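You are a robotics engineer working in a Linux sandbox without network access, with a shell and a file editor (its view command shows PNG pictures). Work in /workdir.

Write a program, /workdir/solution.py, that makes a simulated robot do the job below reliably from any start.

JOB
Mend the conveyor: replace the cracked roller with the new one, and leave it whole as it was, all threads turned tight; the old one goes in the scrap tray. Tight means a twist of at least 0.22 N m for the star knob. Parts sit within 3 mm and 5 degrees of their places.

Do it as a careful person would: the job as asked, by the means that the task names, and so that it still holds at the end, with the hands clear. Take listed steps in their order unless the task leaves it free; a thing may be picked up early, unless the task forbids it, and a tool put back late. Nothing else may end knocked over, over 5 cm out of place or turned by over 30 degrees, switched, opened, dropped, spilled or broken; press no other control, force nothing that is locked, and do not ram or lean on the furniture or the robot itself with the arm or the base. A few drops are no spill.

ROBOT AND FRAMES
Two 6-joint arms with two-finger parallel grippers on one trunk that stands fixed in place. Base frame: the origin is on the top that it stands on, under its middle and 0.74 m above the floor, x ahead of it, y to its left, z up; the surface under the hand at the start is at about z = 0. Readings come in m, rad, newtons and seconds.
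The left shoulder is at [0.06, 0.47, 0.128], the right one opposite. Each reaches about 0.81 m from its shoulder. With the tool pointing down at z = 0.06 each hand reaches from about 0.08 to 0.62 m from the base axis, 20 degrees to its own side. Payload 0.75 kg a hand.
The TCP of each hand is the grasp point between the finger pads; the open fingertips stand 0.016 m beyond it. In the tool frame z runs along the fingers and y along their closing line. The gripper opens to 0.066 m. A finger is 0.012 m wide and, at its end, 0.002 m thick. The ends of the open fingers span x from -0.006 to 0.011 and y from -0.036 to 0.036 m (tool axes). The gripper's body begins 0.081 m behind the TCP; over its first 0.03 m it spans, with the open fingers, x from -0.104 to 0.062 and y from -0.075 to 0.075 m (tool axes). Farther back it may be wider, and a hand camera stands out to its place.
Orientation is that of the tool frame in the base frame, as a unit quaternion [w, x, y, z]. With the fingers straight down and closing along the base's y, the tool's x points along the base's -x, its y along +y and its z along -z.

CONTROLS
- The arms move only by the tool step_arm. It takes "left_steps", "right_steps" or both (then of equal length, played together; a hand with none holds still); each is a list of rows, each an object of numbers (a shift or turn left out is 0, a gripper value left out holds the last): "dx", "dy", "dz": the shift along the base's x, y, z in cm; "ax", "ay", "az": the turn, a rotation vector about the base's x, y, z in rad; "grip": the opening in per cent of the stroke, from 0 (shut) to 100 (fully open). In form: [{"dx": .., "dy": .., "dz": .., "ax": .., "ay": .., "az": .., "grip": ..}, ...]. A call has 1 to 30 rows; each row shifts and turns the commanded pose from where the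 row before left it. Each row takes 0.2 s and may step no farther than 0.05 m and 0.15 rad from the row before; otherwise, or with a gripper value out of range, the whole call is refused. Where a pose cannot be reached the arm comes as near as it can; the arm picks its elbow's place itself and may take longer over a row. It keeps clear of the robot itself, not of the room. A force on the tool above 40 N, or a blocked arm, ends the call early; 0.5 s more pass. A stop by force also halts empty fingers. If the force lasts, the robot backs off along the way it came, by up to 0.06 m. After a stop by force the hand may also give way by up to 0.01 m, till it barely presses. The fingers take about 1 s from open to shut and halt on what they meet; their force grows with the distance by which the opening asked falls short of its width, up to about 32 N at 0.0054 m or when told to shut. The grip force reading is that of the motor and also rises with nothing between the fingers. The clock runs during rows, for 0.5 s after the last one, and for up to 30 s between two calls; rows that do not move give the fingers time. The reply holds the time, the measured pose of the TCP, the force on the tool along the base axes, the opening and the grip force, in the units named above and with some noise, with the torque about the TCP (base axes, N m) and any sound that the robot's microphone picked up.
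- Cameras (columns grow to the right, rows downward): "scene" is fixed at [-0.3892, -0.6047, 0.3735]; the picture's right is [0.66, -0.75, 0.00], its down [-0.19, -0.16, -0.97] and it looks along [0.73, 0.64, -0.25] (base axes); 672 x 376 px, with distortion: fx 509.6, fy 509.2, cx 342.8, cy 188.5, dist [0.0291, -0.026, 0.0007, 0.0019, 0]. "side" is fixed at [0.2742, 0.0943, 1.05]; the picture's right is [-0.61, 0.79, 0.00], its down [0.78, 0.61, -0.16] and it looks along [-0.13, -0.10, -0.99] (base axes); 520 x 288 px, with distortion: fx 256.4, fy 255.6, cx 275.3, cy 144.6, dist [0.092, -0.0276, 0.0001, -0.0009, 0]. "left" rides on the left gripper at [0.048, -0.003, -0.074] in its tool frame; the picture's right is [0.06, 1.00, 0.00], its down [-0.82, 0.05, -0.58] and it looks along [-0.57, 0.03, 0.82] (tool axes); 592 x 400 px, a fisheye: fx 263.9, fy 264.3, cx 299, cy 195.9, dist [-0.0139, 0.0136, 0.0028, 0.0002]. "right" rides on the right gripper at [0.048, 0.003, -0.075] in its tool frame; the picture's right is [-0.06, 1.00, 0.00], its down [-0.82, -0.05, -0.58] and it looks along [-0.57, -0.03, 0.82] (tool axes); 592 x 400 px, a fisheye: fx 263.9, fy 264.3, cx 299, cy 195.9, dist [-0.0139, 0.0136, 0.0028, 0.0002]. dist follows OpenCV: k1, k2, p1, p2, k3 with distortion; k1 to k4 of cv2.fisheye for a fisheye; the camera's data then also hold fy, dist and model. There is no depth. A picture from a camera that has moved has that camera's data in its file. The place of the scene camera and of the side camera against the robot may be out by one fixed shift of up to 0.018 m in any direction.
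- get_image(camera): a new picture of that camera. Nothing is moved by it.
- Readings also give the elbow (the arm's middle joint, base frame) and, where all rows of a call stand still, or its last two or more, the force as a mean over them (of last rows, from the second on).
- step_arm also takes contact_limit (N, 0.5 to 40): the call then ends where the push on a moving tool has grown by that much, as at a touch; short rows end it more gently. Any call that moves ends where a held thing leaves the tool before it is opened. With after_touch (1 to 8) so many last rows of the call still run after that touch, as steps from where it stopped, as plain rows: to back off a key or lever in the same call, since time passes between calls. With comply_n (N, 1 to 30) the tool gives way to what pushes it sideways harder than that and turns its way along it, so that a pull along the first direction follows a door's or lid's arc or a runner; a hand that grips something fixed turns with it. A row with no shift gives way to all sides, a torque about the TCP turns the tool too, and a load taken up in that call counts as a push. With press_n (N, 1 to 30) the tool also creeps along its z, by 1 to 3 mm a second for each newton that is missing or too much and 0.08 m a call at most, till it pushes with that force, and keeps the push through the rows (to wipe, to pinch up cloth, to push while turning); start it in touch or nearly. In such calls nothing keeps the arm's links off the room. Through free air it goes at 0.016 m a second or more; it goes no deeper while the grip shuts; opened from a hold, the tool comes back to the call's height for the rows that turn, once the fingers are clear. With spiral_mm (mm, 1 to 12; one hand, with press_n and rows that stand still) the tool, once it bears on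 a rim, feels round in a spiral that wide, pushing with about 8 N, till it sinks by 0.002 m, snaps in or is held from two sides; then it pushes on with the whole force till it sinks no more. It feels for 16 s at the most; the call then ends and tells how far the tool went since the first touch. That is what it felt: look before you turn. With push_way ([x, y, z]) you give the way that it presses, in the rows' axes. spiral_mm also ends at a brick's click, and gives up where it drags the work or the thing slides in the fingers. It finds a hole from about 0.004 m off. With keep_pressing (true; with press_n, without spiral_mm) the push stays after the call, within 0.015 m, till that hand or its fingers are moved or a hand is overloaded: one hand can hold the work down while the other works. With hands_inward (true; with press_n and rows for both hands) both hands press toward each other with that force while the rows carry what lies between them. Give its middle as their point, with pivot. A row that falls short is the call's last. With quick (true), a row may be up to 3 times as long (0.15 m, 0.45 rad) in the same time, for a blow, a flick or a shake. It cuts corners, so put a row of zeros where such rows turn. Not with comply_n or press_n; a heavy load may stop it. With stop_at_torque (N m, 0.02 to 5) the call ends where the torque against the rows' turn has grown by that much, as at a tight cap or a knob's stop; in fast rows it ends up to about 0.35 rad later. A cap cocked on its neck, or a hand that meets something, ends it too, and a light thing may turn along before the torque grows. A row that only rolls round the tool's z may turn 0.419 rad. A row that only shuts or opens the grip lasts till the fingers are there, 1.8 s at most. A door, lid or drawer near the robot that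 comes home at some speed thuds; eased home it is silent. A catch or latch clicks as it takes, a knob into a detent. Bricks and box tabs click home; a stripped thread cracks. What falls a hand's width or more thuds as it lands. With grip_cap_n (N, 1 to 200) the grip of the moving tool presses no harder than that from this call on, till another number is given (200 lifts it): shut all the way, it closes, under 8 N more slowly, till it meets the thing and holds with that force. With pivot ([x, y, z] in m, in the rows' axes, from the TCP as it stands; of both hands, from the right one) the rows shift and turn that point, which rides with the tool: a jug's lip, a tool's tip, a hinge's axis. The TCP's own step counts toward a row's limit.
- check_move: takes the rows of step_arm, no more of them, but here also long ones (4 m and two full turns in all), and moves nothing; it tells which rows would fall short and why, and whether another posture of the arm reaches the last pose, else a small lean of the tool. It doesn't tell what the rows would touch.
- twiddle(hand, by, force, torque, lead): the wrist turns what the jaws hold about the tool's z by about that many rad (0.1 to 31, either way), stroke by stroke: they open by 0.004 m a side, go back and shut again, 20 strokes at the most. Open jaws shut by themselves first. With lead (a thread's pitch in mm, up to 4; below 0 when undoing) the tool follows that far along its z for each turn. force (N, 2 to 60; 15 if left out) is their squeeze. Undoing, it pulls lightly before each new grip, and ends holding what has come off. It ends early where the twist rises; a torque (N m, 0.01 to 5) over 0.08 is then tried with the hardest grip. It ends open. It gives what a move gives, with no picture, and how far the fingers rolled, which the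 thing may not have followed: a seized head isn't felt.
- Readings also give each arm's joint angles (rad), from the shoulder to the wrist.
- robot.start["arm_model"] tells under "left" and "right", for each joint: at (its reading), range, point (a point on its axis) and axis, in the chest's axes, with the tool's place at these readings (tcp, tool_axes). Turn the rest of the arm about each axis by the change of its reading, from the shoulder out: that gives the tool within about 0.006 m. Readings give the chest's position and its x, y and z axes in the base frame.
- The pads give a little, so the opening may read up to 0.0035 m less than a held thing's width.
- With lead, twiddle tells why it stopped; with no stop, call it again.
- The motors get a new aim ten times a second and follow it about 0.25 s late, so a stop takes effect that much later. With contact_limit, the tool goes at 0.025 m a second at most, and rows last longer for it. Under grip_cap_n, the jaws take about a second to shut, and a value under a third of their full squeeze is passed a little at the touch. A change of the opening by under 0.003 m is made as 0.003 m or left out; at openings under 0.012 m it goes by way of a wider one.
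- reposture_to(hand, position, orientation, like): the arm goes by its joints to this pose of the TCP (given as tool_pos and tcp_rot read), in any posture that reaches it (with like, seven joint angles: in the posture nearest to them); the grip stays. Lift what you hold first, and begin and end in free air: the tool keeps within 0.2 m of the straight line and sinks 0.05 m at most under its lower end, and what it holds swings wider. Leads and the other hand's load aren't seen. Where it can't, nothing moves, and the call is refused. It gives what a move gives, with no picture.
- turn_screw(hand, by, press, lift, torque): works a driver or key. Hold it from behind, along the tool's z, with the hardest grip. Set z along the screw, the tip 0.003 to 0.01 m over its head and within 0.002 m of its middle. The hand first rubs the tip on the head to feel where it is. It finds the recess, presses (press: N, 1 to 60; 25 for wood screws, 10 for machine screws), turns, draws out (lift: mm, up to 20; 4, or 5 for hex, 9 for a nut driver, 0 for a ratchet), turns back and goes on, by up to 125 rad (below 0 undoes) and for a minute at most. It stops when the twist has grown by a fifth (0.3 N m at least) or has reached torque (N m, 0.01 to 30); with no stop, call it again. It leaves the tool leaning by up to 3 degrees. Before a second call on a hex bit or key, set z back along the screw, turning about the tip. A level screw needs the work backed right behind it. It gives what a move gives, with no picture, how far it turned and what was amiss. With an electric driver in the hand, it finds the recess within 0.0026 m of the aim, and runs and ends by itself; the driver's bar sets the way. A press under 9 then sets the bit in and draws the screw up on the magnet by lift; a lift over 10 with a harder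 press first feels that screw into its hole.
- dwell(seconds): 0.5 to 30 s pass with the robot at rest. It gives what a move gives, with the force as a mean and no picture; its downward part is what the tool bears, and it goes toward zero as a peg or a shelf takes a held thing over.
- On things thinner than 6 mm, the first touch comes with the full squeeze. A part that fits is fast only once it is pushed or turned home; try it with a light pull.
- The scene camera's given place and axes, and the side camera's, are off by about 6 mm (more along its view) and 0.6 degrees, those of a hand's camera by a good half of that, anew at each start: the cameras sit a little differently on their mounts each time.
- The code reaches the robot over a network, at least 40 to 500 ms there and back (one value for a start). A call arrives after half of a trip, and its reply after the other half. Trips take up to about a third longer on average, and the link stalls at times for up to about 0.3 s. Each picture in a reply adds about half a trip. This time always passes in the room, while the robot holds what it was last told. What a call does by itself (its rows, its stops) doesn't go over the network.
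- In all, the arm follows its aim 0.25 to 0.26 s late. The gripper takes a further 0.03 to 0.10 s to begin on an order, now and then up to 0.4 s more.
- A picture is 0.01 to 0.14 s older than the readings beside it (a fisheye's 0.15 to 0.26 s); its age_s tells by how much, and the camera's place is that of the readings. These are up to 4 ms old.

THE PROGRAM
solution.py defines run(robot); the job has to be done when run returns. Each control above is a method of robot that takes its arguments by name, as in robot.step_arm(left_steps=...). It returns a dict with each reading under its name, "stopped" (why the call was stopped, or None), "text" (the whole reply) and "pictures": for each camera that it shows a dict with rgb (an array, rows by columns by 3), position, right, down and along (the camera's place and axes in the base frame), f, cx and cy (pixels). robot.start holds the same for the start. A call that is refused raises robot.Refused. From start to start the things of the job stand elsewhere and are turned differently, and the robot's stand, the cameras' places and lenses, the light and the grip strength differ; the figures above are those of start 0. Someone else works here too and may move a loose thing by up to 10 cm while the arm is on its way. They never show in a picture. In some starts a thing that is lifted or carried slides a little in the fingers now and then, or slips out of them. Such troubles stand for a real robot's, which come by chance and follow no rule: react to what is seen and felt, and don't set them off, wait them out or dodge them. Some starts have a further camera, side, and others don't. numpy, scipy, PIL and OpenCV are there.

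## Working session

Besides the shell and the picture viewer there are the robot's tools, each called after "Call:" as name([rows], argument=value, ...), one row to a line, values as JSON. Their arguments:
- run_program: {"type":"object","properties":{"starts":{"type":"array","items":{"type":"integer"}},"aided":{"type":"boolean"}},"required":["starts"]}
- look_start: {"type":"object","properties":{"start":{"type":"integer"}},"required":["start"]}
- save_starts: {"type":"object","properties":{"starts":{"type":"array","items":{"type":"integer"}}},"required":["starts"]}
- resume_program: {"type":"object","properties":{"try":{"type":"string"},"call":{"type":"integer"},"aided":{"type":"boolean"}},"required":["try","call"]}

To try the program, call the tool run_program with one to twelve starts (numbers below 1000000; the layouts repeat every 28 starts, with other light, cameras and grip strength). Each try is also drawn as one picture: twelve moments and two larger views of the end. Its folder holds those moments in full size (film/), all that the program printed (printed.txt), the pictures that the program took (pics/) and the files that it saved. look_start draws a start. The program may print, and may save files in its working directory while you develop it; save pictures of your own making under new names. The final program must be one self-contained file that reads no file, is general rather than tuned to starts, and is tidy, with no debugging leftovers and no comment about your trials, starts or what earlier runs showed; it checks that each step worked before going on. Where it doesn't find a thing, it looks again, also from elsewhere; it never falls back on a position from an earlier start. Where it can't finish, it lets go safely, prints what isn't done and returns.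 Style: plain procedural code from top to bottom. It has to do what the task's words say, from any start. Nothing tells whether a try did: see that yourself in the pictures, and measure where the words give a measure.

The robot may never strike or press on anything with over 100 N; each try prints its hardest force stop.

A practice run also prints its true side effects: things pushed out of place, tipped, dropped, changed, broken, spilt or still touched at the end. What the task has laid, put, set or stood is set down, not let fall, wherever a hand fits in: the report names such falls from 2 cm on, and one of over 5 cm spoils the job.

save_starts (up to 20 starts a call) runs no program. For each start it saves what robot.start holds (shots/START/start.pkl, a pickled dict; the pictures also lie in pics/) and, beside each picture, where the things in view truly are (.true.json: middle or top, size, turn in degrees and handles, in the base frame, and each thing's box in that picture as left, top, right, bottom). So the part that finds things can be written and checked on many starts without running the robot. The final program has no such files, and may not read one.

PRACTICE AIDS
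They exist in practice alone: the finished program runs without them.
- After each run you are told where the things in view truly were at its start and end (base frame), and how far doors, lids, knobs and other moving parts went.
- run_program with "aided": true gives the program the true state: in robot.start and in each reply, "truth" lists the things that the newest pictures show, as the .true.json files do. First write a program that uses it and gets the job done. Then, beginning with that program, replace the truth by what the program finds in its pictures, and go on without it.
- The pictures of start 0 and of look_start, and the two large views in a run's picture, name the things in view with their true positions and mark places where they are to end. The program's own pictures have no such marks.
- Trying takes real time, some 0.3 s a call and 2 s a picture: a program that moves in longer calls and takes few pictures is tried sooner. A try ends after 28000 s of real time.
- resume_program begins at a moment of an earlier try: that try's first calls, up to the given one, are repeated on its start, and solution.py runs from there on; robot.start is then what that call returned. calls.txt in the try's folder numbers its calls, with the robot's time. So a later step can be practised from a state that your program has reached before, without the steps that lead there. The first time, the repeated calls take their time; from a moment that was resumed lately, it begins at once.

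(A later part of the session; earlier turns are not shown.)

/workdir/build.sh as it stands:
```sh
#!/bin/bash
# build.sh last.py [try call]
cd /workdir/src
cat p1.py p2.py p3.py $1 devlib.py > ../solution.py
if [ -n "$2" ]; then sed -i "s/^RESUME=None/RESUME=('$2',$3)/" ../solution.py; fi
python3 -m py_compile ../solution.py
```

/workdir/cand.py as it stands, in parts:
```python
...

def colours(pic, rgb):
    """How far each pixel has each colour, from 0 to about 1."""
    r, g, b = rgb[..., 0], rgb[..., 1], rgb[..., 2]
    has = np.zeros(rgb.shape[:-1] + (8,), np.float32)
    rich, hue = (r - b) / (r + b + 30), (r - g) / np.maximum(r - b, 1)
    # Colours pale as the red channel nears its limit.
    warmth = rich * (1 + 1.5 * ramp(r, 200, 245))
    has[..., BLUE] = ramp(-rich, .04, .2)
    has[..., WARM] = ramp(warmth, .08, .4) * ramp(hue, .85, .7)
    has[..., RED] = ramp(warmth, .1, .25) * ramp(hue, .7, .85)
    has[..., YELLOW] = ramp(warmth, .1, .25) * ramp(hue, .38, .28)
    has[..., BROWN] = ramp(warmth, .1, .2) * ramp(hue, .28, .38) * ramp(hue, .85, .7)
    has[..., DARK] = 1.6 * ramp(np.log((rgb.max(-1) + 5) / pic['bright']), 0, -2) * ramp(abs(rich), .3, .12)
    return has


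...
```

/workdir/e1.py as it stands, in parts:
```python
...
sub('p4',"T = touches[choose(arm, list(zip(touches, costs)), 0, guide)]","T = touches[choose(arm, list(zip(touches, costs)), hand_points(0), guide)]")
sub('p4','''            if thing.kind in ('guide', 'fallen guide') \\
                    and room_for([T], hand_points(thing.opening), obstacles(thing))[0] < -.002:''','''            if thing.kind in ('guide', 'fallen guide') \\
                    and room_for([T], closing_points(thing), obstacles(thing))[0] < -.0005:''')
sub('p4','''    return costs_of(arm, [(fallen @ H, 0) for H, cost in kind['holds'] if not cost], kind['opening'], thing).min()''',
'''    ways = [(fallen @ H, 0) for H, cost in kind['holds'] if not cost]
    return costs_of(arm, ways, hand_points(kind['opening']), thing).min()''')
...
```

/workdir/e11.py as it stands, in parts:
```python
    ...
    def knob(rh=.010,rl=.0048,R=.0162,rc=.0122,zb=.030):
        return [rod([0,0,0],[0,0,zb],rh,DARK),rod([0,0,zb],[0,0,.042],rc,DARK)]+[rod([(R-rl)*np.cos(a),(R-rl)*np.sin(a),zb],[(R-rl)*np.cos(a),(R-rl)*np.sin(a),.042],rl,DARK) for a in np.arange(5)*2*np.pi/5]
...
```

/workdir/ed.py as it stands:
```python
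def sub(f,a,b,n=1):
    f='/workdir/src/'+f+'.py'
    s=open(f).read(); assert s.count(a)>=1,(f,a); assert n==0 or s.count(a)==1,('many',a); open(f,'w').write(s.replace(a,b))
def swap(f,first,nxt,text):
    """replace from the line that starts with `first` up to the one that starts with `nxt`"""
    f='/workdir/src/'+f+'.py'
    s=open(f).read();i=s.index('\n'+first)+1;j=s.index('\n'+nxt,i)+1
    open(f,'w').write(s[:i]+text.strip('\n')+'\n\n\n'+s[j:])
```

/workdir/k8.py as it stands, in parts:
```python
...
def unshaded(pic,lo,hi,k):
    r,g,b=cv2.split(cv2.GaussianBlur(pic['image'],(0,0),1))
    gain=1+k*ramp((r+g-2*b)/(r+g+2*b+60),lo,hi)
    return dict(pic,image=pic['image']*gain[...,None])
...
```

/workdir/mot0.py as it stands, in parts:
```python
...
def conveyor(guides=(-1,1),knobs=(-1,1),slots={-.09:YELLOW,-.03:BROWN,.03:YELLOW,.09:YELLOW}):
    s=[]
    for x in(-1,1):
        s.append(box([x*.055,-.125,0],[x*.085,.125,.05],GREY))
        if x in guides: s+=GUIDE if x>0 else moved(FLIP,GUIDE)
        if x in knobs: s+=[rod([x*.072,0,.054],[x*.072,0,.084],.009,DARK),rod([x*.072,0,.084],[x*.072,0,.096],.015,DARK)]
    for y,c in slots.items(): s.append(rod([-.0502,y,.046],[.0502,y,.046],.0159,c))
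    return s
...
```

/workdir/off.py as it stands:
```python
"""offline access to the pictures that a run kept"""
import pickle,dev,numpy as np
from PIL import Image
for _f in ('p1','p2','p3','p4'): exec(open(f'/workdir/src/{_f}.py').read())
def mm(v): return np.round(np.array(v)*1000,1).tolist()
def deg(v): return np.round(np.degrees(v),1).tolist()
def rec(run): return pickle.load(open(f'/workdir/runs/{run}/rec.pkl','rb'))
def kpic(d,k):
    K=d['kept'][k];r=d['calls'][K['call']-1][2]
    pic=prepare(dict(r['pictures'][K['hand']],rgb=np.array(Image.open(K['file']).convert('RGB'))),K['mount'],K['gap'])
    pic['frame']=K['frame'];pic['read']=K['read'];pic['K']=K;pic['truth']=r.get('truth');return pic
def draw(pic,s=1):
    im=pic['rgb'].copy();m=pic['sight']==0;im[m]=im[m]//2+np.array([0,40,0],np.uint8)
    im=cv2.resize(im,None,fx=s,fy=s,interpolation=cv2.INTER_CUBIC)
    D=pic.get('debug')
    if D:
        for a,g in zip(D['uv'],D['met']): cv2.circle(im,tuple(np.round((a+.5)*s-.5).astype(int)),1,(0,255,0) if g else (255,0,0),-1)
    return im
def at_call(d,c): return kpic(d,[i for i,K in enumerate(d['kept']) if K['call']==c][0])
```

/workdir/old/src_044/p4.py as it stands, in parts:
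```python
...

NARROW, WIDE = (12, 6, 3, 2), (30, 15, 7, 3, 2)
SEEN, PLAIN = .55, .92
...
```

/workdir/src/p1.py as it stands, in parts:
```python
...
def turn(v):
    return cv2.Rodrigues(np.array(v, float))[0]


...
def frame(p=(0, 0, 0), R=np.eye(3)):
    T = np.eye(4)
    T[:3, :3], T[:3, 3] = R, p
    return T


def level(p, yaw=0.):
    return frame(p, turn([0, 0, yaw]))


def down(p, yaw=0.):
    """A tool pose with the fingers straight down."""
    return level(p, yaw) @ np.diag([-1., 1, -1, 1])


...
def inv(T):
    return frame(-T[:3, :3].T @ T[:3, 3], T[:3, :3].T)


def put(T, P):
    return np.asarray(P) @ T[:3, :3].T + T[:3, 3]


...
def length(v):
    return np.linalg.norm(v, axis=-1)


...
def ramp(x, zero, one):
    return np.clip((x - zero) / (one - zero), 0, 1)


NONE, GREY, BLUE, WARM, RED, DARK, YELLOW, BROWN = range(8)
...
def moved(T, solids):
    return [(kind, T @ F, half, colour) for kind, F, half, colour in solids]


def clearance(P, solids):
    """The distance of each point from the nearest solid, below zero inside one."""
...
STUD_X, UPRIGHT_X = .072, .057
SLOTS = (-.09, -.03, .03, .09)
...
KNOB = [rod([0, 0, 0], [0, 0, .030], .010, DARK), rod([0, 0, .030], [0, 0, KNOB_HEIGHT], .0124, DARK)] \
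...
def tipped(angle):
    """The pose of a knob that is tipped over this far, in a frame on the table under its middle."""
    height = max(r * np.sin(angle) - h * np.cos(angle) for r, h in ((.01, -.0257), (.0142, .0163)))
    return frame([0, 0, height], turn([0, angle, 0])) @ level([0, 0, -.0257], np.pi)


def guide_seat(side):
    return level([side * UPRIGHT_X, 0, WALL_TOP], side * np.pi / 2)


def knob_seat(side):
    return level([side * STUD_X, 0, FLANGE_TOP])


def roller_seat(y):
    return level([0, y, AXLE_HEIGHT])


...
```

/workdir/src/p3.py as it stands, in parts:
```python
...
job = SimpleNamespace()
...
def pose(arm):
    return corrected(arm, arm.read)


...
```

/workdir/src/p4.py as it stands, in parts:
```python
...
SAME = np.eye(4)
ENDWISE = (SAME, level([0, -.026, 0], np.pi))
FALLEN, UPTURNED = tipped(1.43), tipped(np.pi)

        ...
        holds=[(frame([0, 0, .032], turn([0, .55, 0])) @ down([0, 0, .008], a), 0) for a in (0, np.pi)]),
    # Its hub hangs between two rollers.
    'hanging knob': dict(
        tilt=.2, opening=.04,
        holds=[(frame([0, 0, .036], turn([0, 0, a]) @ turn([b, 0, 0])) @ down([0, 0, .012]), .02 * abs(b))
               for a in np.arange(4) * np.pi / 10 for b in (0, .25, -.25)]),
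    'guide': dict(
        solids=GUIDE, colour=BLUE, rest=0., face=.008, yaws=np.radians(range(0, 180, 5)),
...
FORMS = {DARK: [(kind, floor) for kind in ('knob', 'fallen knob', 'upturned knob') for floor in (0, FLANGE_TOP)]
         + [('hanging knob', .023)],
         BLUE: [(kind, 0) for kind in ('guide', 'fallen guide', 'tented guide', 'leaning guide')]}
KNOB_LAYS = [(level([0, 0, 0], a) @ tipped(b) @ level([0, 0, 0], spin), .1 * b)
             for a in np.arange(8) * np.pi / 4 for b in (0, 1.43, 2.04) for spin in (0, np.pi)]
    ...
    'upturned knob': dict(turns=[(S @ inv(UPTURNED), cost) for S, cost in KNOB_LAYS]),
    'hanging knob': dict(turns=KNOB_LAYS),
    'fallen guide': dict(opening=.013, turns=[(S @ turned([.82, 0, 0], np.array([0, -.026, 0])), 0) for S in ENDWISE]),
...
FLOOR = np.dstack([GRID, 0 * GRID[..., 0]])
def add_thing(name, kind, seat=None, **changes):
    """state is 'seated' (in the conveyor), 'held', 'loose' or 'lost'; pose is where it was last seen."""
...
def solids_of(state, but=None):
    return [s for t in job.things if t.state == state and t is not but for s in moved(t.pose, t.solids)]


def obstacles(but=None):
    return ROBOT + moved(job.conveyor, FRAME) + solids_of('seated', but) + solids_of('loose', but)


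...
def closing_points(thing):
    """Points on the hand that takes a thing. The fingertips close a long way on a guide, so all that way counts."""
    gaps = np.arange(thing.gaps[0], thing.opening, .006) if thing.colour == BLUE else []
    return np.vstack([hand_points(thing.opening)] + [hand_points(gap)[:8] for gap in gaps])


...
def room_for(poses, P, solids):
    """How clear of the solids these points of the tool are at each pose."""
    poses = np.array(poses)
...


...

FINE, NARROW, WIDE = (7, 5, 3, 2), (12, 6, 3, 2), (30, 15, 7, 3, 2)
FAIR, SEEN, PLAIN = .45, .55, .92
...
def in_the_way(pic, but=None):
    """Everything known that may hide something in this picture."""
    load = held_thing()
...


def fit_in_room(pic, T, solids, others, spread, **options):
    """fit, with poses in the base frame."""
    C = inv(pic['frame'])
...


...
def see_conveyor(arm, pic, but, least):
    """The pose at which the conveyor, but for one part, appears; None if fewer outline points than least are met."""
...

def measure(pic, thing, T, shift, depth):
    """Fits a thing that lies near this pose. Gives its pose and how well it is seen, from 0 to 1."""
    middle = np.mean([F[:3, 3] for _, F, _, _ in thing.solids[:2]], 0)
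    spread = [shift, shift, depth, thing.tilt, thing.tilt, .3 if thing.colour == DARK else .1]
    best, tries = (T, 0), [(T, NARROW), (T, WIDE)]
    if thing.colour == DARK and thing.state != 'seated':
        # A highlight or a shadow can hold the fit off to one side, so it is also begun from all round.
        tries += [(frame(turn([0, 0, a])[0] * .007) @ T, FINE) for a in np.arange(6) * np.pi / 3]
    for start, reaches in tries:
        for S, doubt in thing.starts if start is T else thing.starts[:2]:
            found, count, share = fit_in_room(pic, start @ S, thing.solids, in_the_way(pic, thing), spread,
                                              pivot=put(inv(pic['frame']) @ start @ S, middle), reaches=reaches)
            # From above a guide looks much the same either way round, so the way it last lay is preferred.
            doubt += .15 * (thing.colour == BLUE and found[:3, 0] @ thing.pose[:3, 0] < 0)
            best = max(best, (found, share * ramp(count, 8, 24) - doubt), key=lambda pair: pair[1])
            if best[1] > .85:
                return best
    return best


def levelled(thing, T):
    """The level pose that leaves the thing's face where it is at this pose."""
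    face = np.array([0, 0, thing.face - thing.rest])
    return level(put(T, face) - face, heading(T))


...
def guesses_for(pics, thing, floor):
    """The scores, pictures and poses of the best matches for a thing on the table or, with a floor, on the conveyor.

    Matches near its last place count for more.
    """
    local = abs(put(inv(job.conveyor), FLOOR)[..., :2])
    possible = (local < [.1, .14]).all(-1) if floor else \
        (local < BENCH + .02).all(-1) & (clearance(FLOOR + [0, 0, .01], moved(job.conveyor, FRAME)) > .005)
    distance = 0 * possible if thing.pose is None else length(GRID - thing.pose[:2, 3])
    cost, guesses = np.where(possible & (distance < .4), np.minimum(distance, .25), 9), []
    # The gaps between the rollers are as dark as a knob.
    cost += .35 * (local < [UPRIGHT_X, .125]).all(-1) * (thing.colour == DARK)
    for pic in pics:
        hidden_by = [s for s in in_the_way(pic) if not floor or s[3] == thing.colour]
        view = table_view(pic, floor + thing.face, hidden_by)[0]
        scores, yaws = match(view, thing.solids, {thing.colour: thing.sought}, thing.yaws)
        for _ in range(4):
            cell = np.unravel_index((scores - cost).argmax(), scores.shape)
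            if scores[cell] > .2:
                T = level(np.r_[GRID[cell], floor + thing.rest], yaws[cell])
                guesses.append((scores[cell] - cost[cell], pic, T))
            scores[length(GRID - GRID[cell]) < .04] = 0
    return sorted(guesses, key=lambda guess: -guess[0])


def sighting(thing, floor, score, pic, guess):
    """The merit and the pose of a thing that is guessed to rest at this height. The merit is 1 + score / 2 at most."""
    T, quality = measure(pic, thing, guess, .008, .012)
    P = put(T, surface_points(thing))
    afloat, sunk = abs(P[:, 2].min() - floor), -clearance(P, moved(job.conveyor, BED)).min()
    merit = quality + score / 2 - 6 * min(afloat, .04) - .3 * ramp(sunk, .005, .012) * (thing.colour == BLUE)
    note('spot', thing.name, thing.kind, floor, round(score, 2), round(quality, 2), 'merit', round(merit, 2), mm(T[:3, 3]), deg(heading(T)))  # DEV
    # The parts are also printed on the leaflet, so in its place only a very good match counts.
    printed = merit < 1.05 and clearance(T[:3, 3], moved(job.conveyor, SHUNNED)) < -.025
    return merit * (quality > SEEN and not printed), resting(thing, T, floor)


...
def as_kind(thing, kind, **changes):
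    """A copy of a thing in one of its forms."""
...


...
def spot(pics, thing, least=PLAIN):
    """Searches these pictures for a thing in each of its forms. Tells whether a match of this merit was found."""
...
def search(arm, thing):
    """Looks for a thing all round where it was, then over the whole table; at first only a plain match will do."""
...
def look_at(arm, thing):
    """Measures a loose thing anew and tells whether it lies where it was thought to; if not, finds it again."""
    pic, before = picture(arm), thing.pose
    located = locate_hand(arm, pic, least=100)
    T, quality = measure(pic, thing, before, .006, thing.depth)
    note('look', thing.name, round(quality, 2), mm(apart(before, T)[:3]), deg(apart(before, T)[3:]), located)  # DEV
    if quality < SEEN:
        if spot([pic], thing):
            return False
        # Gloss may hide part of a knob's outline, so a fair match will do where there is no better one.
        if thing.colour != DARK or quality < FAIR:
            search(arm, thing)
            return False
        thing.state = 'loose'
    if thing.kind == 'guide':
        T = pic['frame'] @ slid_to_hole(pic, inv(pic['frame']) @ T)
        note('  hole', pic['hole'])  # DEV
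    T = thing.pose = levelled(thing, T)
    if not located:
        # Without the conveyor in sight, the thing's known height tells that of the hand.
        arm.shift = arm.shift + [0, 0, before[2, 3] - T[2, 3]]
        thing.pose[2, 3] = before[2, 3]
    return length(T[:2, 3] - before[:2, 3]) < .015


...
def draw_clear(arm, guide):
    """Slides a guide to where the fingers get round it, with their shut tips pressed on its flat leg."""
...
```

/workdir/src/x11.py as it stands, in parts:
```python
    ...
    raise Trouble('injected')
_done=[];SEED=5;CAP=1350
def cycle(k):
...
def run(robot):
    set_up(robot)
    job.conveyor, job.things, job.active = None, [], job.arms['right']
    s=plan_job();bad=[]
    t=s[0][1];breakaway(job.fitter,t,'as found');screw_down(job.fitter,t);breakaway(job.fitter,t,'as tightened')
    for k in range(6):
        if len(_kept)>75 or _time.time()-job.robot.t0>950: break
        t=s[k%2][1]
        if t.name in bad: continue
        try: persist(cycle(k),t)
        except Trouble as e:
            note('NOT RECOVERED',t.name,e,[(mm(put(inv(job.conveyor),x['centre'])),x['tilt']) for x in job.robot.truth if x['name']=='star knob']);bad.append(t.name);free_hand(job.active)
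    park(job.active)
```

```bash
cd /workdir && python3 - <<'E'
from ed import *
swap('p4','def measure(pic','def levelled','''def measure(pic, thing, T, shift, depth, thorough=False):
    """Fits a thing that lies near this pose. Gives its pose and how well it is seen, from 0 to 1."""
    middle = np.mean([F[:3, 3] for _, F, _, _ in thing.solids[:2]], 0)
    spread = [shift, shift, depth, thing.tilt, thing.tilt, .3 if thing.colour == DARK else .1]
    tries = [(pic, T @ S, doubt, reaches) for reaches in (NARROW, WIDE) for S, doubt in thing.starts]
    if thorough and thing.colour == DARK:
        # A highlight or a shadow can hold a knob's fit off to one side, so it is also begun from all round.
        lit = unshaded(pic)
        tries += [(lit, frame(turn([0, 0, a])[0] * .008) @ T @ S, 0, NARROW)
                  for a in np.arange(6) * np.pi / 3 for S, _ in thing.starts[:2]]
    best = T, 0
    for shown, start, doubt, reaches in tries:
        found, count, share = fit_in_room(shown, start, thing.solids, in_the_way(pic, thing), spread,
                                          pivot=put(inv(pic['frame']) @ start, middle), reaches=reaches)
        # From above a guide looks much the same either way round, so the way it last lay is preferred.
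        doubt += .15 * (thing.colour == BLUE and found[:3, 0] @ thing.pose[:3, 0] < 0)
        best = max(best, (found, share * ramp(count, 8, 24) - doubt), key=lambda pair: pair[1])
        if best[1] > .85:
            break
    return best


''')
sub('p4','FINE, NARROW, WIDE = (7, 5, 3, 2), (12, 6, 3, 2), (30, 15, 7, 3, 2)','NARROW, WIDE = (12, 6, 3, 2), (30, 15, 7, 3, 2)')
sub('p4','measure(pic, thing, guess, .008, .012)','measure(pic, thing, guess, .008, .012, thorough=score > .4)')
sub('p4','measure(pic, thing, before, .006, thing.depth)','measure(pic, thing, before, .006, thing.depth, thorough=True)')
sub('p2','''def colours(pic, rgb):''','''def unshaded(pic):
    """The picture with the table's shadows lightened; they are yellower than a knob that is just as dark."""
    r, g, b = cv2.split(cv2.GaussianBlur(pic['image'], (0, 0), 1))
    gain = 1 + 1.3 * ramp((r + g - 2 * b) / (r + g + 2 * b + 60), -.01, .03)
    return dict(pic, image=pic['image'] * gain[..., None])


def colours(pic, rgb):''')
sub('p4','FALLEN, UPTURNED = tipped(1.43), tipped(np.pi)','FALLEN, SLANTED, UPTURNED = tipped(1.43), tipped(2.36), tipped(np.pi)')
sub('p4','''    # Its hub hangs between two rollers.
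    'hanging knob': dict(
        tilt=.2, opening=.04,
        holds=[(frame([0, 0, .036], turn([0, 0, a]) @ turn([b, 0, 0])) @ down([0, 0, .012]), .02 * abs(b))
               for a in np.arange(4) * np.pi / 10 for b in (0, .25, -.25)]),
''','''    # Its head is sunk between two rollers.
    'slanted knob': dict(
        solids=moved(SLANTED, KNOB), face=.025, yaws=np.radians(range(0, 360, 30)), tilt=.2,
        starts=[(SAME, 0), (level([0, 0, 0], np.pi), 0)], turns=[(SAME, 0)], gaps=(.016, .025), opening=.036,
        holds=[(frame([-.012, 0, .0335], turn([0, b, 0])) @ down([0, 0, z], a), z)
               for z in (.008, .012) for b in (0, -.3, .3) for a in (0, np.pi)]),
    # Its hub hangs between two rollers, or it stands so near something that the hand has to lean.
    'cramped knob': dict(
        tilt=.2, opening=.04,
        holds=[(frame([0, 0, .036], turn([0, 0, a]) @ turn([b, c, 0])) @ down([0, 0, .012]), .02 * length([b, c]))
               for a in np.arange(4) * np.pi / 10 for b, c in ((0, 0), (.25, 0), (-.25, 0), (0, .45), (0, -.45))]),
''')
sub('p4',"+ [('hanging knob', .023)],","+ [('cramped knob', .023), ('slanted knob', .036)],")
sub('p4',"""    'hanging knob': dict(turns=KNOB_LAYS),""","""    'slanted knob': dict(turns=[(S @ inv(SLANTED), cost) for S, cost in KNOB_LAYS]),
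    'cramped knob': dict(turns=KNOB_LAYS),""")
sub('p4','''            if thing.kind in ('guide', 'fallen guide') \\
                    and room_for([T], closing_points(thing), obstacles(thing))[0] < -.0005:
                draw_clear(arm, thing)
                continue
''','''            if room_for([T], closing_points(thing), obstacles(thing))[0] < -.0005:
                if thing.kind in ('guide', 'fallen guide'):
                    draw_clear(arm, thing)
                    continue
                if thing.kind == 'knob':
                    vars(thing).update(vars(as_kind(thing, 'cramped knob')))
                    continue
''')
E
grep -n "hanging" src/p4.py; cat > k9.py <<'E'
exec(open('off.py').read())
import re,time
def note(*a):
    if a[0]=='spot' and a[7]>.7: print('   ',*a)
for run,calls,p0 in (('048_start24',(149,153,156),(-.14,-.09)),('048_start20',(151,155,159),(-.057,.054)),('045_start20',(185,188,192,195),(.14,.48))):
    d=rec(run);job.things=[];job.active=None
    l=[l for l in open(f'runs/{run}/o.txt') if ' error ' in l][0];m=re.search(r'\[([^\[]*)\] (\S+)$',l.strip());job.conveyor=level(np.array(eval(m[1]))/1000,np.radians(float(m[2])))
    for side in (-1,1): add_thing('g','guide',job.conveyor@guide_seat(side))
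    for y in SLOTS: add_thing('r','roller',job.conveyor@roller_seat(y))
    add_thing('far','knob',job.conveyor@knob_seat(1))
    for c in calls:
        k=add_thing('knob','knob');k.pose=job.conveyor@level([*p0,.06]);pic=at_call(d,c)
        T=see_conveyor(SimpleNamespace(mount=pic['K']['mount']),pic,None,70)
        if T is not None: pic=dict(pic,frame=job.conveyor@inv(T)@pic['frame'])
        t0=time.time();print(run,c,spot([pic],k),k.kind,mm(k.pose[:3,3]),round(time.time()-t0,1));job.things.pop()
E
python3 k9.py
```

```text
    spot knob fallen knob 0 0.46 0.77 merit 0.98 [211.0, -72.5, 3.1] -100.1
048_start24 149 True fallen knob [211.0, -72.6, 0.0] 12.6
048_start24 153 False knob [192.5, -9.3, 60.0] 8.8
    spot knob upturned knob 0 0.45 0.53 merit 0.72 [225.9, -57.0, 5.8] -6.0
048_start24 156 False knob [192.5, -9.3, 60.0] 7.7
    spot knob knob 0 0.68 0.48 merit 0.81 [144.4, 91.0, 2.6] 32.3
    spot knob cramped knob 0.023 0.51 0.66 merit 0.91 [141.9, 89.8, 22.5] 5.9
    spot knob slanted knob 0.036 0.46 0.78 merit 1.01 [145.6, 84.9, 37.3] 115.7
    spot knob fallen knob 0.054 0.43 0.82 merit 1.01 [141.4, 83.4, 49.9] 135.0
048_start20 151 True fallen knob [141.4, 83.4, 49.9] 15.4
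    spot knob upturned knob 0 0.68 0.66 merit 0.98 [152.5, 81.1, -2.8] 5.4
    spot knob knob 0 0.66 0.66 merit 0.97 [149.7, 79.8, -2.1] 23.4
    spot knob slanted knob 0.036 0.49 0.69 merit 0.94 [145.1, 83.3, 36.4] 115.9
    spot knob fallen knob 0.054 0.44 0.57 merit 0.77 [143.1, 85.3, 51.0] 117.2
048_start20 155 True upturned knob [152.4, 81.1, 0.0] 18.9
    spot knob knob 0 0.66 0.53 merit 0.81 [145.8, 87.6, 9.5] 10.2
    spot knob upturned knob 0 0.62 0.52 merit 0.82 [149.6, 79.7, -1.4] 10.2
    spot knob slanted knob 0.036 0.46 0.55 merit 0.78 [144.2, 82.9, 36.3] 115.4
048_start20 159 False knob [120.0, 82.0, 60.0] 18.6
    spot knob fallen knob 0 0.5 0.55 merit 0.77 [311.5, 511.2, 3.9] -43.0
045_start20 185 False knob [314.4, 509.7, 60.0] 6.0
    spot knob upturned knob 0 0.51 0.47 merit 0.71 [319.3, 514.5, 2.4] -9.1
045_start20 188 False knob [314.4, 509.7, 60.0] 4.9
    spot knob fallen knob 0 0.6 0.9 merit 1.18 [312.3, 506.2, 2.7] -41.4
045_start20 192 True fallen knob [312.4, 506.1, 0.0] 4.4
    spot knob fallen knob 0 0.53 0.65 merit 0.91 [310.4, 501.8, 0.2] -44.8
045_start20 195 False knob [314.4, 509.7, 60.0] 7.4
```

```bash
cd /workdir && python3 - <<'E'
from ed import *
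sub('p4','''    # The gaps between the rollers are as dark as a knob.
    cost += .35 * (local < [UPRIGHT_X, .125]).all(-1) * (thing.colour == DARK)
''','''    # The gaps between the rollers are as dark as a knob, and too narrow for one to fall through.
    cost += (.35 if floor else 9) * (local < [UPRIGHT_X, .125]).all(-1) * (thing.colour == DARK)
''')
sub('p4','            if scores[cell] > .2:\n','            if scores[cell] > .2 and cost[cell] < 9:\n')
E
sed -i 's/SEED=5;CAP=1350/SEED=5;CAP=1150/; s/>950: break/>800: break/' src/x11.py; ./build.sh "p4.py x11.py"
```

```text
(no output)
```

Call:
run_program(starts=[20,22,24,26,27,0], aided=true)

```text
start 20: the program ran to its end; ended at 533 s after 272 calls; force stops 0; side effects: none; picture: runs/049_start20/film.png
truly, at the start (base frame, m): yellow roller middle [0.18, 0.12, 0.046], turned -90.0 degrees; yellow roller middle [0.18, 0.06, 0.046], turned -90.0 degrees; new roller middle [0.186, -0.28, 0.016], turned -65.0 degrees; yellow roller middle [0.18, -0.06, 0.046], turned -90.0 degrees; side guide middle [0.25, 0.03, 0.063], turned -90.0 degrees; side guide middle [0.11, 0.03, 0.063], turned 90.0 degrees; star knob middle [0.252, 0.029, 0.075], turned -90.0 degrees; star knob middle [0.108, 0.029, 0.075], turned -90.0 degrees; cracked roller middle [0.18, 0.0, 0.046], turned -90.0 degrees; scrap top [0.343, 0.298, 0.004], turned -62.0 degrees; leaflet middle [0.444, -0.074, 0.133], turned -75.0 degrees; scrap tray middle [0.343, 0.298, 0.018], turned -62.0 degrees
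truly, at the end (base frame, m): yellow roller middle [0.18, 0.12, 0.046], turned -90.0 degrees; yellow roller middle [0.18, 0.06, 0.046], turned -90.0 degrees; new roller middle [0.186, -0.28, 0.016], turned -65.0 degrees; yellow roller middle [0.18, -0.06, 0.046], turned -90.0 degrees; side guide middle [0.25, 0.03, 0.063], turned -90.0 degrees; side guide middle [0.11, 0.03, 0.063], turned 90.0 degrees; star knob middle [0.252, 0.029, 0.075], turned -90.0 degrees; star knob middle [0.319, 0.495, 0.021], turned -69.0 degrees; cracked roller middle [0.18, 0.0, 0.046], turned -90.0 degrees; scrap top [0.343, 0.298, 0.004], turned -62.0 degrees; scrap tray middle [0.343, 0.298, 0.018], turned -62.0 degrees; leaflet middle [0.444, -0.074, 0.133], turned -75.0 degrees
real 925 cpu 118 pics 27

start 22: the program ran to its end; ended at 642 s after 362 calls; force stops 0; side effects: none; picture: runs/049_start22/film.png
truly, at the start (base frame, m): yellow roller middle [0.23, 0.12, 0.046], turned -90.0 degrees; yellow roller middle [0.23, 0.06, 0.046], turned -90.0 degrees; new roller middle [0.255, -0.327, 0.016], turned 111.0 degrees; yellow roller middle [0.23, -0.06, 0.046], turned -90.0 degrees; side guide middle [0.3, 0.03, 0.063], turned -90.0 degrees; side guide middle [0.16, 0.03, 0.063], turned 90.0 degrees; star knob middle [0.302, 0.029, 0.075], turned -90.0 degrees; star knob middle [0.158, 0.029, 0.075], turned -90.0 degrees; cracked roller middle [0.23, 0.0, 0.046], turned -90.0 degrees; scrap top [0.259, 0.354, 0.004], turned -65.0 degrees; leaflet middle [0.476, -0.06, 0.133], turned -93.0 degrees; scrap tray middle [0.259, 0.354, 0.018], turned -65.0 degrees
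truly, at the end (base frame, m): yellow roller middle [0.23, 0.12, 0.045], turned -90.0 degrees; yellow roller middle [0.23, 0.06, 0.046], turned -90.0 degrees; new roller middle [0.255, -0.327, 0.016], turned 111.0 degrees; yellow roller middle [0.23, -0.06, 0.046], turned -90.0 degrees; side guide middle [0.3, 0.03, 0.063], turned -90.0 degrees; side guide middle [0.16, 0.03, 0.063], turned 90.0 degrees; star knob middle [-0.098, 0.254, 0.021], turned 71.0 degrees; star knob middle [-0.094, 0.183, 0.021], turned 144.0 degrees; cracked roller middle [0.23, 0.0, 0.046], turned -90.0 degrees; scrap top [0.259, 0.354, 0.004], turned -65.0 degrees; scrap tray middle [0.259, 0.354, 0.018], turned -65.0 degrees; leaflet middle [0.476, -0.06, 0.133], turned -93.0 degrees
real 1089 cpu 82 pics 34

start 24: the program ran to its end; ended at 655 s after 328 calls; force stops 0; side effects: none; picture: runs/049_start24/film.png
truly, at the start (base frame, m): yellow roller middle [0.33, 0.17, 0.046], turned -90.0 degrees; yellow roller middle [0.33, 0.11, 0.046], turned -90.0 degrees; new roller middle [0.164, -0.122, 0.016], turned 92.0 degrees; yellow roller middle [0.33, -0.01, 0.046], turned -90.0 degrees; side guide middle [0.4, 0.08, 0.063], turned -90.0 degrees; side guide middle [0.26, 0.08, 0.063], turned 90.0 degrees; star knob middle [0.402, 0.079, 0.075], turned -90.0 degrees; star knob middle [0.258, 0.079, 0.075], turned -90.0 degrees; cracked roller middle [0.33, 0.05, 0.046], turned -90.0 degrees; scrap top [0.377, 0.334, 0.004], turned -107.0 degrees; scrap tray middle [0.377, 0.334, 0.018], turned -107.0 degrees; leaflet middle [0.636, 0.076, 0.133], turned -86.0 degrees
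truly, at the end (base frame, m): yellow roller middle [0.33, 0.17, 0.045], turned -90.0 degrees; yellow roller middle [0.33, 0.11, 0.046], turned -90.0 degrees; new roller middle [0.164, -0.122, 0.016], turned 92.0 degrees; yellow roller middle [0.33, -0.01, 0.046], turned -90.0 degrees; side guide middle [0.4, 0.08, 0.063], turned -90.0 degrees; side guide middle [0.26, 0.08, 0.063], turned 90.0 degrees; star knob middle [0.288, 0.235, 0.012], turned 23.0 degrees; star knob middle [0.264, 0.327, 0.021], turned 145.0 degrees; cracked roller middle [0.33, 0.05, 0.046], turned -90.0 degrees; scrap top [0.377, 0.335, 0.004], turned -108.0 degrees; scrap tray middle [0.377, 0.335, 0.018], turned -108.0 degrees
real 1004 cpu 76 pics 27

start 26: the program ran to its end; ended at 607 s after 354 calls; force stops 0; side effects: none; picture: runs/049_start26/film.png
truly, at the start (base frame, m): yellow roller middle [0.33, 0.17, 0.046], turned -90.0 degrees; yellow roller middle [0.33, 0.11, 0.046], turned -90.0 degrees; new roller middle [0.387, -0.23, 0.016], turned 39.0 degrees; yellow roller middle [0.33, -0.01, 0.046], turned -90.0 degrees; side guide middle [0.4, 0.08, 0.063], turned -90.0 degrees; side guide middle [0.26, 0.08, 0.063], turned 90.0 degrees; star knob middle [0.402, 0.079, 0.075], turned -90.0 degrees; star knob middle [0.258, 0.079, 0.075], turned -90.0 degrees; cracked roller middle [0.33, 0.05, 0.046], turned -90.0 degrees; scrap top [0.388, 0.409, 0.004], turned -120.0 degrees; leaflet middle [0.566, -0.07, 0.133], turned -88.0 degrees; scrap tray middle [0.388, 0.409, 0.018], turned -120.0 degrees
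truly, at the end (base frame, m): yellow roller middle [0.33, 0.17, 0.046], turned -90.0 degrees; yellow roller middle [0.33, 0.11, 0.046], turned -90.0 degrees; new roller middle [0.387, -0.23, 0.016], turned 39.0 degrees; yellow roller middle [0.33, -0.01, 0.046], turned -90.0 degrees; side guide middle [0.4, 0.08, 0.063], turned -90.0 degrees; side guide middle [0.26, 0.08, 0.063], turned 90.0 degrees; star knob middle [0.3, 0.569, 0.021], turned -1.0 degrees; star knob middle [0.012, 0.197, 0.021], turned 73.0 degrees; cracked roller middle [0.33, 0.05, 0.046], turned -90.0 degrees; scrap top [0.388, 0.409, 0.004], turned -120.0 degrees; scrap tray middle [0.388, 0.409, 0.018], turned -120.0 degrees; leaflet middle [0.566, -0.07, 0.133], turned -88.0 degrees
real 1011 cpu 60 pics 30

start 27: the program ran to its end; ended at 519 s after 314 calls; force stops 0; side effects: none; picture: runs/049_start27/film.png
truly, at the start (base frame, m): yellow roller middle [0.23, -0.03, 0.046], turned -90.0 degrees; yellow roller middle [0.23, -0.09, 0.046], turned -90.0 degrees; new roller middle [0.078, -0.142, 0.016], turned -6.0 degrees; yellow roller middle [0.23, -0.21, 0.046], turned -90.0 degrees; side guide middle [0.3, -0.12, 0.063], turned -90.0 degrees; side guide middle [0.16, -0.12, 0.063], turned 90.0 degrees; star knob middle [0.302, -0.121, 0.075], turned -90.0 degrees; star knob middle [0.158, -0.121, 0.075], turned -90.0 degrees; cracked roller middle [0.23, -0.15, 0.046], turned -90.0 degrees; scrap top [0.417, 0.15, 0.004], turned -101.0 degrees; leaflet middle [0.471, -0.184, 0.133], turned -94.0 degrees; scrap tray middle [0.417, 0.15, 0.018], turned -101.0 degrees
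truly, at the end (base frame, m): yellow roller middle [0.23, -0.03, 0.046], turned -90.0 degrees; yellow roller middle [0.23, -0.09, 0.046], turned -90.0 degrees; new roller middle [0.078, -0.142, 0.016], turned -6.0 degrees; yellow roller middle [0.23, -0.21, 0.046], turned -90.0 degrees; side guide middle [0.3, -0.12, 0.063], turned -90.0 degrees; side guide middle [0.16, -0.12, 0.063], turned 90.0 degrees; star knob middle [0.218, -0.6, 0.021], turned -1.0 degrees; star knob middle [0.303, -0.408, 0.021], turned 142.0 degrees; cracked roller middle [0.23, -0.15, 0.046], turned -90.0 degrees; scrap top [0.417, 0.15, 0.004], turned -101.0 degrees; leaflet middle [0.482, -0.179, 0.133], turned -93.0 degrees; scrap tray middle [0.417, 0.15, 0.018], turned -101.0 degrees
real 842 cpu 52 pics 27

start 0: the program crashed; ended at 653 s after 378 calls; force stops 0; side effects: none; picture: runs/049_start0/film.png
truly, at the start (base frame, m): yellow roller middle [0.23, 0.07, 0.046], turned -90.0 degrees; yellow roller middle [0.23, 0.01, 0.046], turned -90.0 degrees; new roller middle [0.205, -0.339, 0.016], turned -60.0 degrees; yellow roller middle [0.23, -0.11, 0.046], turned -90.0 degrees; side guide middle [0.3, -0.02, 0.063], turned -90.0 degrees; side guide middle [0.16, -0.02, 0.063], turned 90.0 degrees; star knob middle [0.302, -0.021, 0.075], turned -90.0 degrees; star knob middle [0.158, -0.021, 0.075], turned -90.0 degrees; cracked roller middle [0.23, -0.05, 0.046], turned -90.0 degrees; scrap top [0.36, 0.293, 0.004], turned -60.0 degrees; scrap tray middle [0.36, 0.293, 0.018], turned -60.0 degrees; leaflet middle [0.523, -0.06, 0.133], turned -90.0 degrees
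truly, at the end (base frame, m): yellow roller middle [0.23, 0.07, 0.046], turned -90.0 degrees; yellow roller middle [0.23, 0.01, 0.046], turned -90.0 degrees; new roller middle [0.205, -0.339, 0.016], turned -60.0 degrees; yellow roller middle [0.23, -0.11, 0.046], turned -90.0 degrees; side guide middle [0.3, -0.02, 0.063], turned -90.0 degrees; side guide middle [0.16, -0.02, 0.063], turned 90.0 degrees; star knob middle [-0.085, -0.193, 0.021], turned 142.0 degrees; star knob middle [0.322, -0.49, 0.021], turned -72.0 degrees; cracked roller middle [0.23, -0.05, 0.046], turned -90.0 degrees; scrap top [0.36, 0.293, 0.004], turned -60.0 degrees; scrap tray middle [0.36, 0.293, 0.018], turned -60.0 degrees
real 1152 cpu 125 pics 38
Traceback (most recent call last):
  File "solution.py", line 1964, in run
    try: _run(r)
         ~~~~^^^
  File "solution.py", line 1915, in run
    try: persist(cycle(k),t)
         ~~~~~~~^^^^^^^^^^^^
  File "solution.py", line 1894, in persist
    return step(thing)
  File "solution.py", line 1888, in step
    grasp(arm,t);lay_aside(arm,t);note('RECOVERED',t.name)
    ~~~~~^^^^^^^
  File "solution.py", line 1461, in grasp
    thing.in_hand = close_round(arm, thing, T) @ thing.in_hand
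                    ~~~~~~~~~~~^^^^^^^^^^^^^^^
  File "solution.py", line 1434, in close_round
    settle(arm, backed(T, .027), .0015, 3)
    ~~~~~~^^^^^^^^^^^^^^^^^^^^^^^^^^^^^^^^
  File "solution.py", line 634, in settle
    if move(arm, T, .015, free):
       ~~~~^^^^^^^^^^^^^^^^^^^^
  File "solution.py", line 619, in move
    stopped = play(arm, rows_to(arm, q + arm.sag + sense * arm.play, step) + [row(np.zeros(6))], **options)
  File "solution.py", line 561, in play
    reply = job.robot.step_arm(**{arm.name + '_steps': rows[first:first + 30]}, **options)
  File "solution.py", line 1944, in call
    assert _time.time()-s.t0<CAP,'time cap'
           ^^^^^^^^^^^^^^^^^^^^^
AssertionError: time cap
```

```bash
cd /workdir && for s in 20 22 24 26 27 0; do echo "== $s"; grep "INJECT\|TROUBLE\|FOUND\|RECOVERED\|BREAK" runs/049_start$s/o.txt | grep -v injected | sed 's/\[np.*//' | cut -c1-170; done
```

```text
== 20
53 88.2 BREAKAWAY as found 0.11 
95 142.4 BREAKAWAY as tightened 0.35 
142 236.3 INJECT drop near knob leg 1 of 3 [-33.3, 190.0, 106.9]
152 267.4 FOUND near knob fallen knob loose [-23.7, 139.2, 0.0] [([0.252, 0.029, 0.075], 0), ([0.153, 0.171, 0.015], 74)]
167 310.7 TROUBLE the fingers meet something at the near knob
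177 349.1 FOUND near knob fallen knob loose [-22.5, 139.4, 0.0] [([0.252, 0.029, 0.075], 0), ([0.153, 0.171, 0.015], 74)]
208 423.5 TROUBLE the near knob had to be righted first
216 443.8 FOUND near knob fallen knob loose [137.2, 478.0, 0.0] [([0.252, 0.029, 0.075], 0), ([0.311, 0.501, 0.012], 82)]
241 488.1 TROUBLE the near knob had to be righted first
246 497.8 FOUND near knob knob loose [138.2, 475.9, 0.0] [([0.252, 0.029, 0.075], 0), ([0.318, 0.495, 0.021], 0)]
270 530.1 RECOVERED near knob
== 22
52 90.9 BREAKAWAY as found 0.14 
88 141.4 BREAKAWAY as tightened 0.34 
132 235.1 INJECT drop near knob leg 1 of 3 [-43.0, 169.3, 106.4]
138 244.3 FOUND near knob fallen knob loose [-63.0, 205.3, 0.0] [([0.302, 0.029, 0.075], 0), ([0.167, 0.23, 0.015], 82)]
163 296.1 TROUBLE the near knob had to be righted first
168 303.9 FOUND near knob fallen knob loose [-331.1, 156.8, 0.0] [([0.302, 0.029, 0.075], 0), ([-0.107, 0.19, 0.015], 82)]
192 348.7 TROUBLE the near knob had to be righted first
197 355.4 FOUND near knob knob loose [-327.7, 159.7, 0.0] [([0.302, 0.029, 0.075], 0), ([-0.096, 0.191, 0.021], 0)]
221 388.3 RECOVERED near knob
266 484.0 INJECT drop far knob leg 1 of 3 [75.2, 143.9, 105.0]
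272 492.6 FOUND far knob fallen knob loose [155.1, 156.3, 0.0] [([0.382, 0.189, 0.014], 82), ([-0.094, 0.183, 0.021], 0)]
297 537.0 TROUBLE the far knob had to be righted first
302 545.1 FOUND far knob fallen knob loose [57.7, 493.1, 0.0] [([0.31, 0.533, 0.014], 82), ([-0.094, 0.183, 0.021], 0)]
328 595.5 TROUBLE the far knob had to be righted first
333 602.4 FOUND far knob knob loose [-327.6, 234.2, 0.0] [([-0.1, 0.273, 0.021], 0), ([-0.094, 0.183, 0.021], 0)]
359 635.9 RECOVERED far knob
== 24
54 96.8 BREAKAWAY as found 0.14 
98 165.4 BREAKAWAY as tightened 0.41 
144 271.9 INJECT drop near knob leg 2 of 3 [-138.9, -94.1, 60.5]
154 303.9 FOUND near knob fallen knob loose [-242.6, -156.8, 0.0] [([0.402, 0.079, 0.075], 0), ([0.086, -0.079, 0.015], 82)]
182 364.9 TROUBLE the near knob had to be righted first
188 374.1 FOUND near knob fallen knob loose [-25.9, 452.2, 0.0] [([0.402, 0.079, 0.075], 0), ([0.314, 0.536, 0.015], 82)]
214 422.4 TROUBLE the near knob had to be righted first
221 436.3 FOUND near knob knob loose [-25.6, 458.7, 0.0] [([0.402, 0.079, 0.075], 0), ([0.319, 0.543, 0.021], 0)]
248 476.7 RECOVERED near knob
294 577.7 INJECT drop far knob leg 1 of 3 [-48.4, 221.0, 104.7]
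300 586.7 FOUND far knob knob loose [-4.1, 468.9, 0.0] [([0.288, 0.235, 0.012], 82), ([0.323, 0.54, 0.021], 0)]
326 649.5 RECOVERED far knob
== 26
51 85.9 BREAKAWAY as found 0.1 
88 139.6 BREAKAWAY as tightened 0.35 
133 237.4 INJECT drop near knob leg 1 of 3 [-140.7, -87.6, 106.5]
139 248.6 FOUND near knob fallen knob loose [-177.4, -94.6, 0.0] [([0.402, 0.079, 0.075], 0), ([0.157, -0.016, 0.012], 82)]
164 290.3 TROUBLE the near knob had to be righted first
169 297.1 FOUND near knob knob loose [-322.4, 119.3, 0.0] [([0.402, 0.079, 0.075], 0), ([0.011, 0.201, 0.021], 0)]
192 328.3 RECOVERED near knob
263 466.6 INJECT drop far knob leg 2 of 3 [-6.6, 194.8, 64.2]
269 474.8 FOUND far knob fallen knob loose [-44.9, 175.4, 0.0] [([0.287, 0.259, 0.012], 82), ([0.012, 0.197, 0.021], 0)]
294 515.5 TROUBLE the far knob had to be righted first
299 522.7 FOUND far knob fallen knob loose [-26.3, 476.9, 0.0] [([0.297, 0.574, 0.012], 82), ([0.012, 0.197, 0.021], 0)]
322 562.2 TROUBLE the far knob had to be righted first
328 574.1 FOUND far knob knob loose [-35.1, 477.5, 0.0] [([0.29, 0.569, 0.021], 0), ([0.012, 0.197, 0.021], 0)]
352 603.5 RECOVERED far knob
== 27
51 79.6 BREAKAWAY as found 0.15 
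94 133.2 BREAKAWAY as tightened 0.43 
139 228.4 INJECT drop near knob leg 2 of 3 [77.8, -285.2, 61.1]
145 237.7 FOUND near knob fallen knob loose [122.2, -159.2, 0.0] [([0.302, -0.121, 0.075], 0), ([0.354, -0.272, 0.015], 82)]
167 277.6 TROUBLE the near knob had to be righted first
174 289.6 FOUND near knob knob loose [18.3, -472.2, 0.0] [([0.302, -0.121, 0.075], 0), ([0.262, -0.587, 0.021], 0)]
197 317.9 RECOVERED near knob
242 413.3 INJECT drop far knob leg 1 of 3 [80.1, -335.9, 107.6]
248 422.1 FOUND far knob fallen knob loose [78.3, -327.0, 0.0] [([0.314, -0.446, 0.015], 82), ([0.273, -0.587, 0.021], 0)]
275 462.1 TROUBLE the far knob had to be righted first
280 468.0 FOUND far knob knob loose [21.4, -467.3, 0.0] [([0.22, -0.602, 0.021], 0), ([0.273, -0.587, 0.021], 0)]
312 515.7 RECOVERED far knob
== 0
53 81.7 BREAKAWAY as found 0.09 
95 134.3 BREAKAWAY as tightened 0.38 
141 224.8 INJECT drop near knob leg 1 of 3 [-266.8, -157.9, 107.7]
148 237.1 FOUND near knob upturned knob loose [-211.2, -212.4, 0.0] [([0.302, -0.021, 0.075], 0), ([0.019, -0.233, 0.021], 180)]
179 282.3 TROUBLE the near knob had to be righted first
186 290.1 FOUND near knob fallen knob loose [-266.1, -177.9, 0.0] [([0.302, -0.021, 0.075], 0), ([-0.032, -0.198, 0.014], 82)]
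211 329.8 TROUBLE the near knob had to be righted first
216 336.0 FOUND near knob knob loose [65.2, -456.1, 0.0] [([0.302, -0.021, 0.075], 0), ([0.316, -0.49, 0.021], 0)]
239 368.3 RECOVERED near knob
289 462.6 INJECT drop far knob leg 2 of 3 [78.0, -330.8, 59.7]
309 530.1 FOUND far knob fallen knob loose [169.4, -228.7, 0.0] [([0.397, -0.246, 0.012], 82), ([0.322, -0.49, 0.021], 0)]
335 581.4 TROUBLE the far knob had to be righted first
341 594.3 FOUND far knob fallen knob loose [-327.8, -226.9, 0.0] [([-0.096, -0.242, 0.012], 82), ([0.322, -0.49, 0.021], 0)]
365 632.1 TROUBLE the far knob had to be righted first
371 639.6 FOUND far knob knob loose [-314.0, -175.4, 0.0] [([-0.085, -0.193, 0.021], 0), ([0.322, -0.49, 0.021], 0)]
```

```bash
cd /workdir && python3 - <<'E'
from ed import *
sub('p4','''    # The gaps between the rollers are as dark as a knob, and too narrow for one to fall through.
    cost += (.35 if floor else 9) * (local < [UPRIGHT_X, .125]).all(-1) * (thing.colour == DARK)
''','''    if thing.colour == DARK:
        # The gaps between the rollers are as dark as a knob, and too narrow for one to fall through.
        cost += (.35 if floor else 9) * (local < [UPRIGHT_X, .125]).all(-1)
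        cost += 9 * (clearance(FLOOR, [s for s in solids_of('loose') if s[3] == DARK]) < .015)
''')
E
cat src/x9.py
```

```text
# fault injection: a guide is let go at a random moment of its way between its seat and its place
def drop_on_way(arm,thing,T,rs):
    sync(arm);way=plan_way(arm,T);marks=[pose(arm)]+way
    cost=np.array([length(apart(a,b)[:3])/.025+length(apart(a,b)[3:])/.13+3 for a,b in zip(marks,marks[1:])])
    cost[0]*=.1;cost[-1]*=.1;i=rs.choice(len(way),p=cost/cost.sum())
    for F in way[:i]: move(arm,F,.025)
    rows=rows_to(arm,joints_for(arm,way[i])+arm.sag,.025);k=int(len(rows)*(rs.rand()**1.6 if thing.pose[2,3]>.03 else 1-.999*rs.rand()**1.6))
    rows=rows[:k+2];rows[k]=dict(rows[k],**grip_row(arm.gap+.006))
    play(arm,rows);sync(arm)
    thing.state,thing.pose='lost',pose(arm)@thing.in_hand
    note('INJECT drop',thing.name,'leg',i,'of',len(way),mm(put(inv(job.conveyor),thing.pose[:3,3])),deg(heading(thing.pose)))
    raise Trouble('injected')
_done=[];SEED=0;CAP=1150
def truth(): return [(mm(put(inv(job.conveyor),x['centre'])),x.get('tilt'),x.get('turn')) for x in job.robot.truth if x['name']=='side guide']
def cycle(k):
    def step(t):
        arm=job.fitter
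        if k not in _done:
            rs=np.random.RandomState(int(abs(job.conveyor[:2,3].sum())*1e6)%100000+k+SEED)
            seated=t.state=='seated'
            grasp(arm,t);_done.append(k)
            drop_on_way(arm,t,raised(t.place,.055)@inv(t.in_hand) if seated else raised(t.seat,.041)@inv(t.in_hand),rs)
        if t.state=='lost': search(arm,t)
        note('FOUND',t.name,t.kind,t.state,mm(put(inv(job.conveyor),put(t.pose,GUIDE_MIDDLE))),truth())
        if t.state=='seated' or t.kind!='guide' or t.pose[2,3]>.008 or length(t.pose[:2,3]-t.place[:2,3])>.03:
            grasp(arm,t);lay_aside(arm,t)
        note('RECOVERED',t.name)
    return step
def persist(step, thing):
    for attempt in range(8):
        try:
            if attempt: free_hand(job.active)
            return step(thing)
        except Trouble as trouble:
            note('TROUBLE', trouble)
            if attempt == 7 or 'not found' in str(trouble): raise
def run(robot):
    set_up(robot)
    job.conveyor, job.things, job.active = None, [], job.arms['right']
    s=plan_job();bad=[]
    persist(*s[0]);persist(*s[1])
    for k in range(6):
        if len(_kept)>75 or _time.time()-job.robot.t0>750: break
        t=s[2+k%2][1]
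        if t.name in bad: continue
        try: persist(cycle(k),t)
        except Trouble as e:
            note('NOT RECOVERED',t.name,e,truth());bad.append(t.name);free_hand(job.active)
    park(job.active)
```

```bash
cd /workdir && sed -i 's/SEED=0;CAP=1150/SEED=11;CAP=1400/; s/>750: break/>1000: break/' src/x9.py && ./build.sh "p4.py x9.py"
```

```text
(no output)
```

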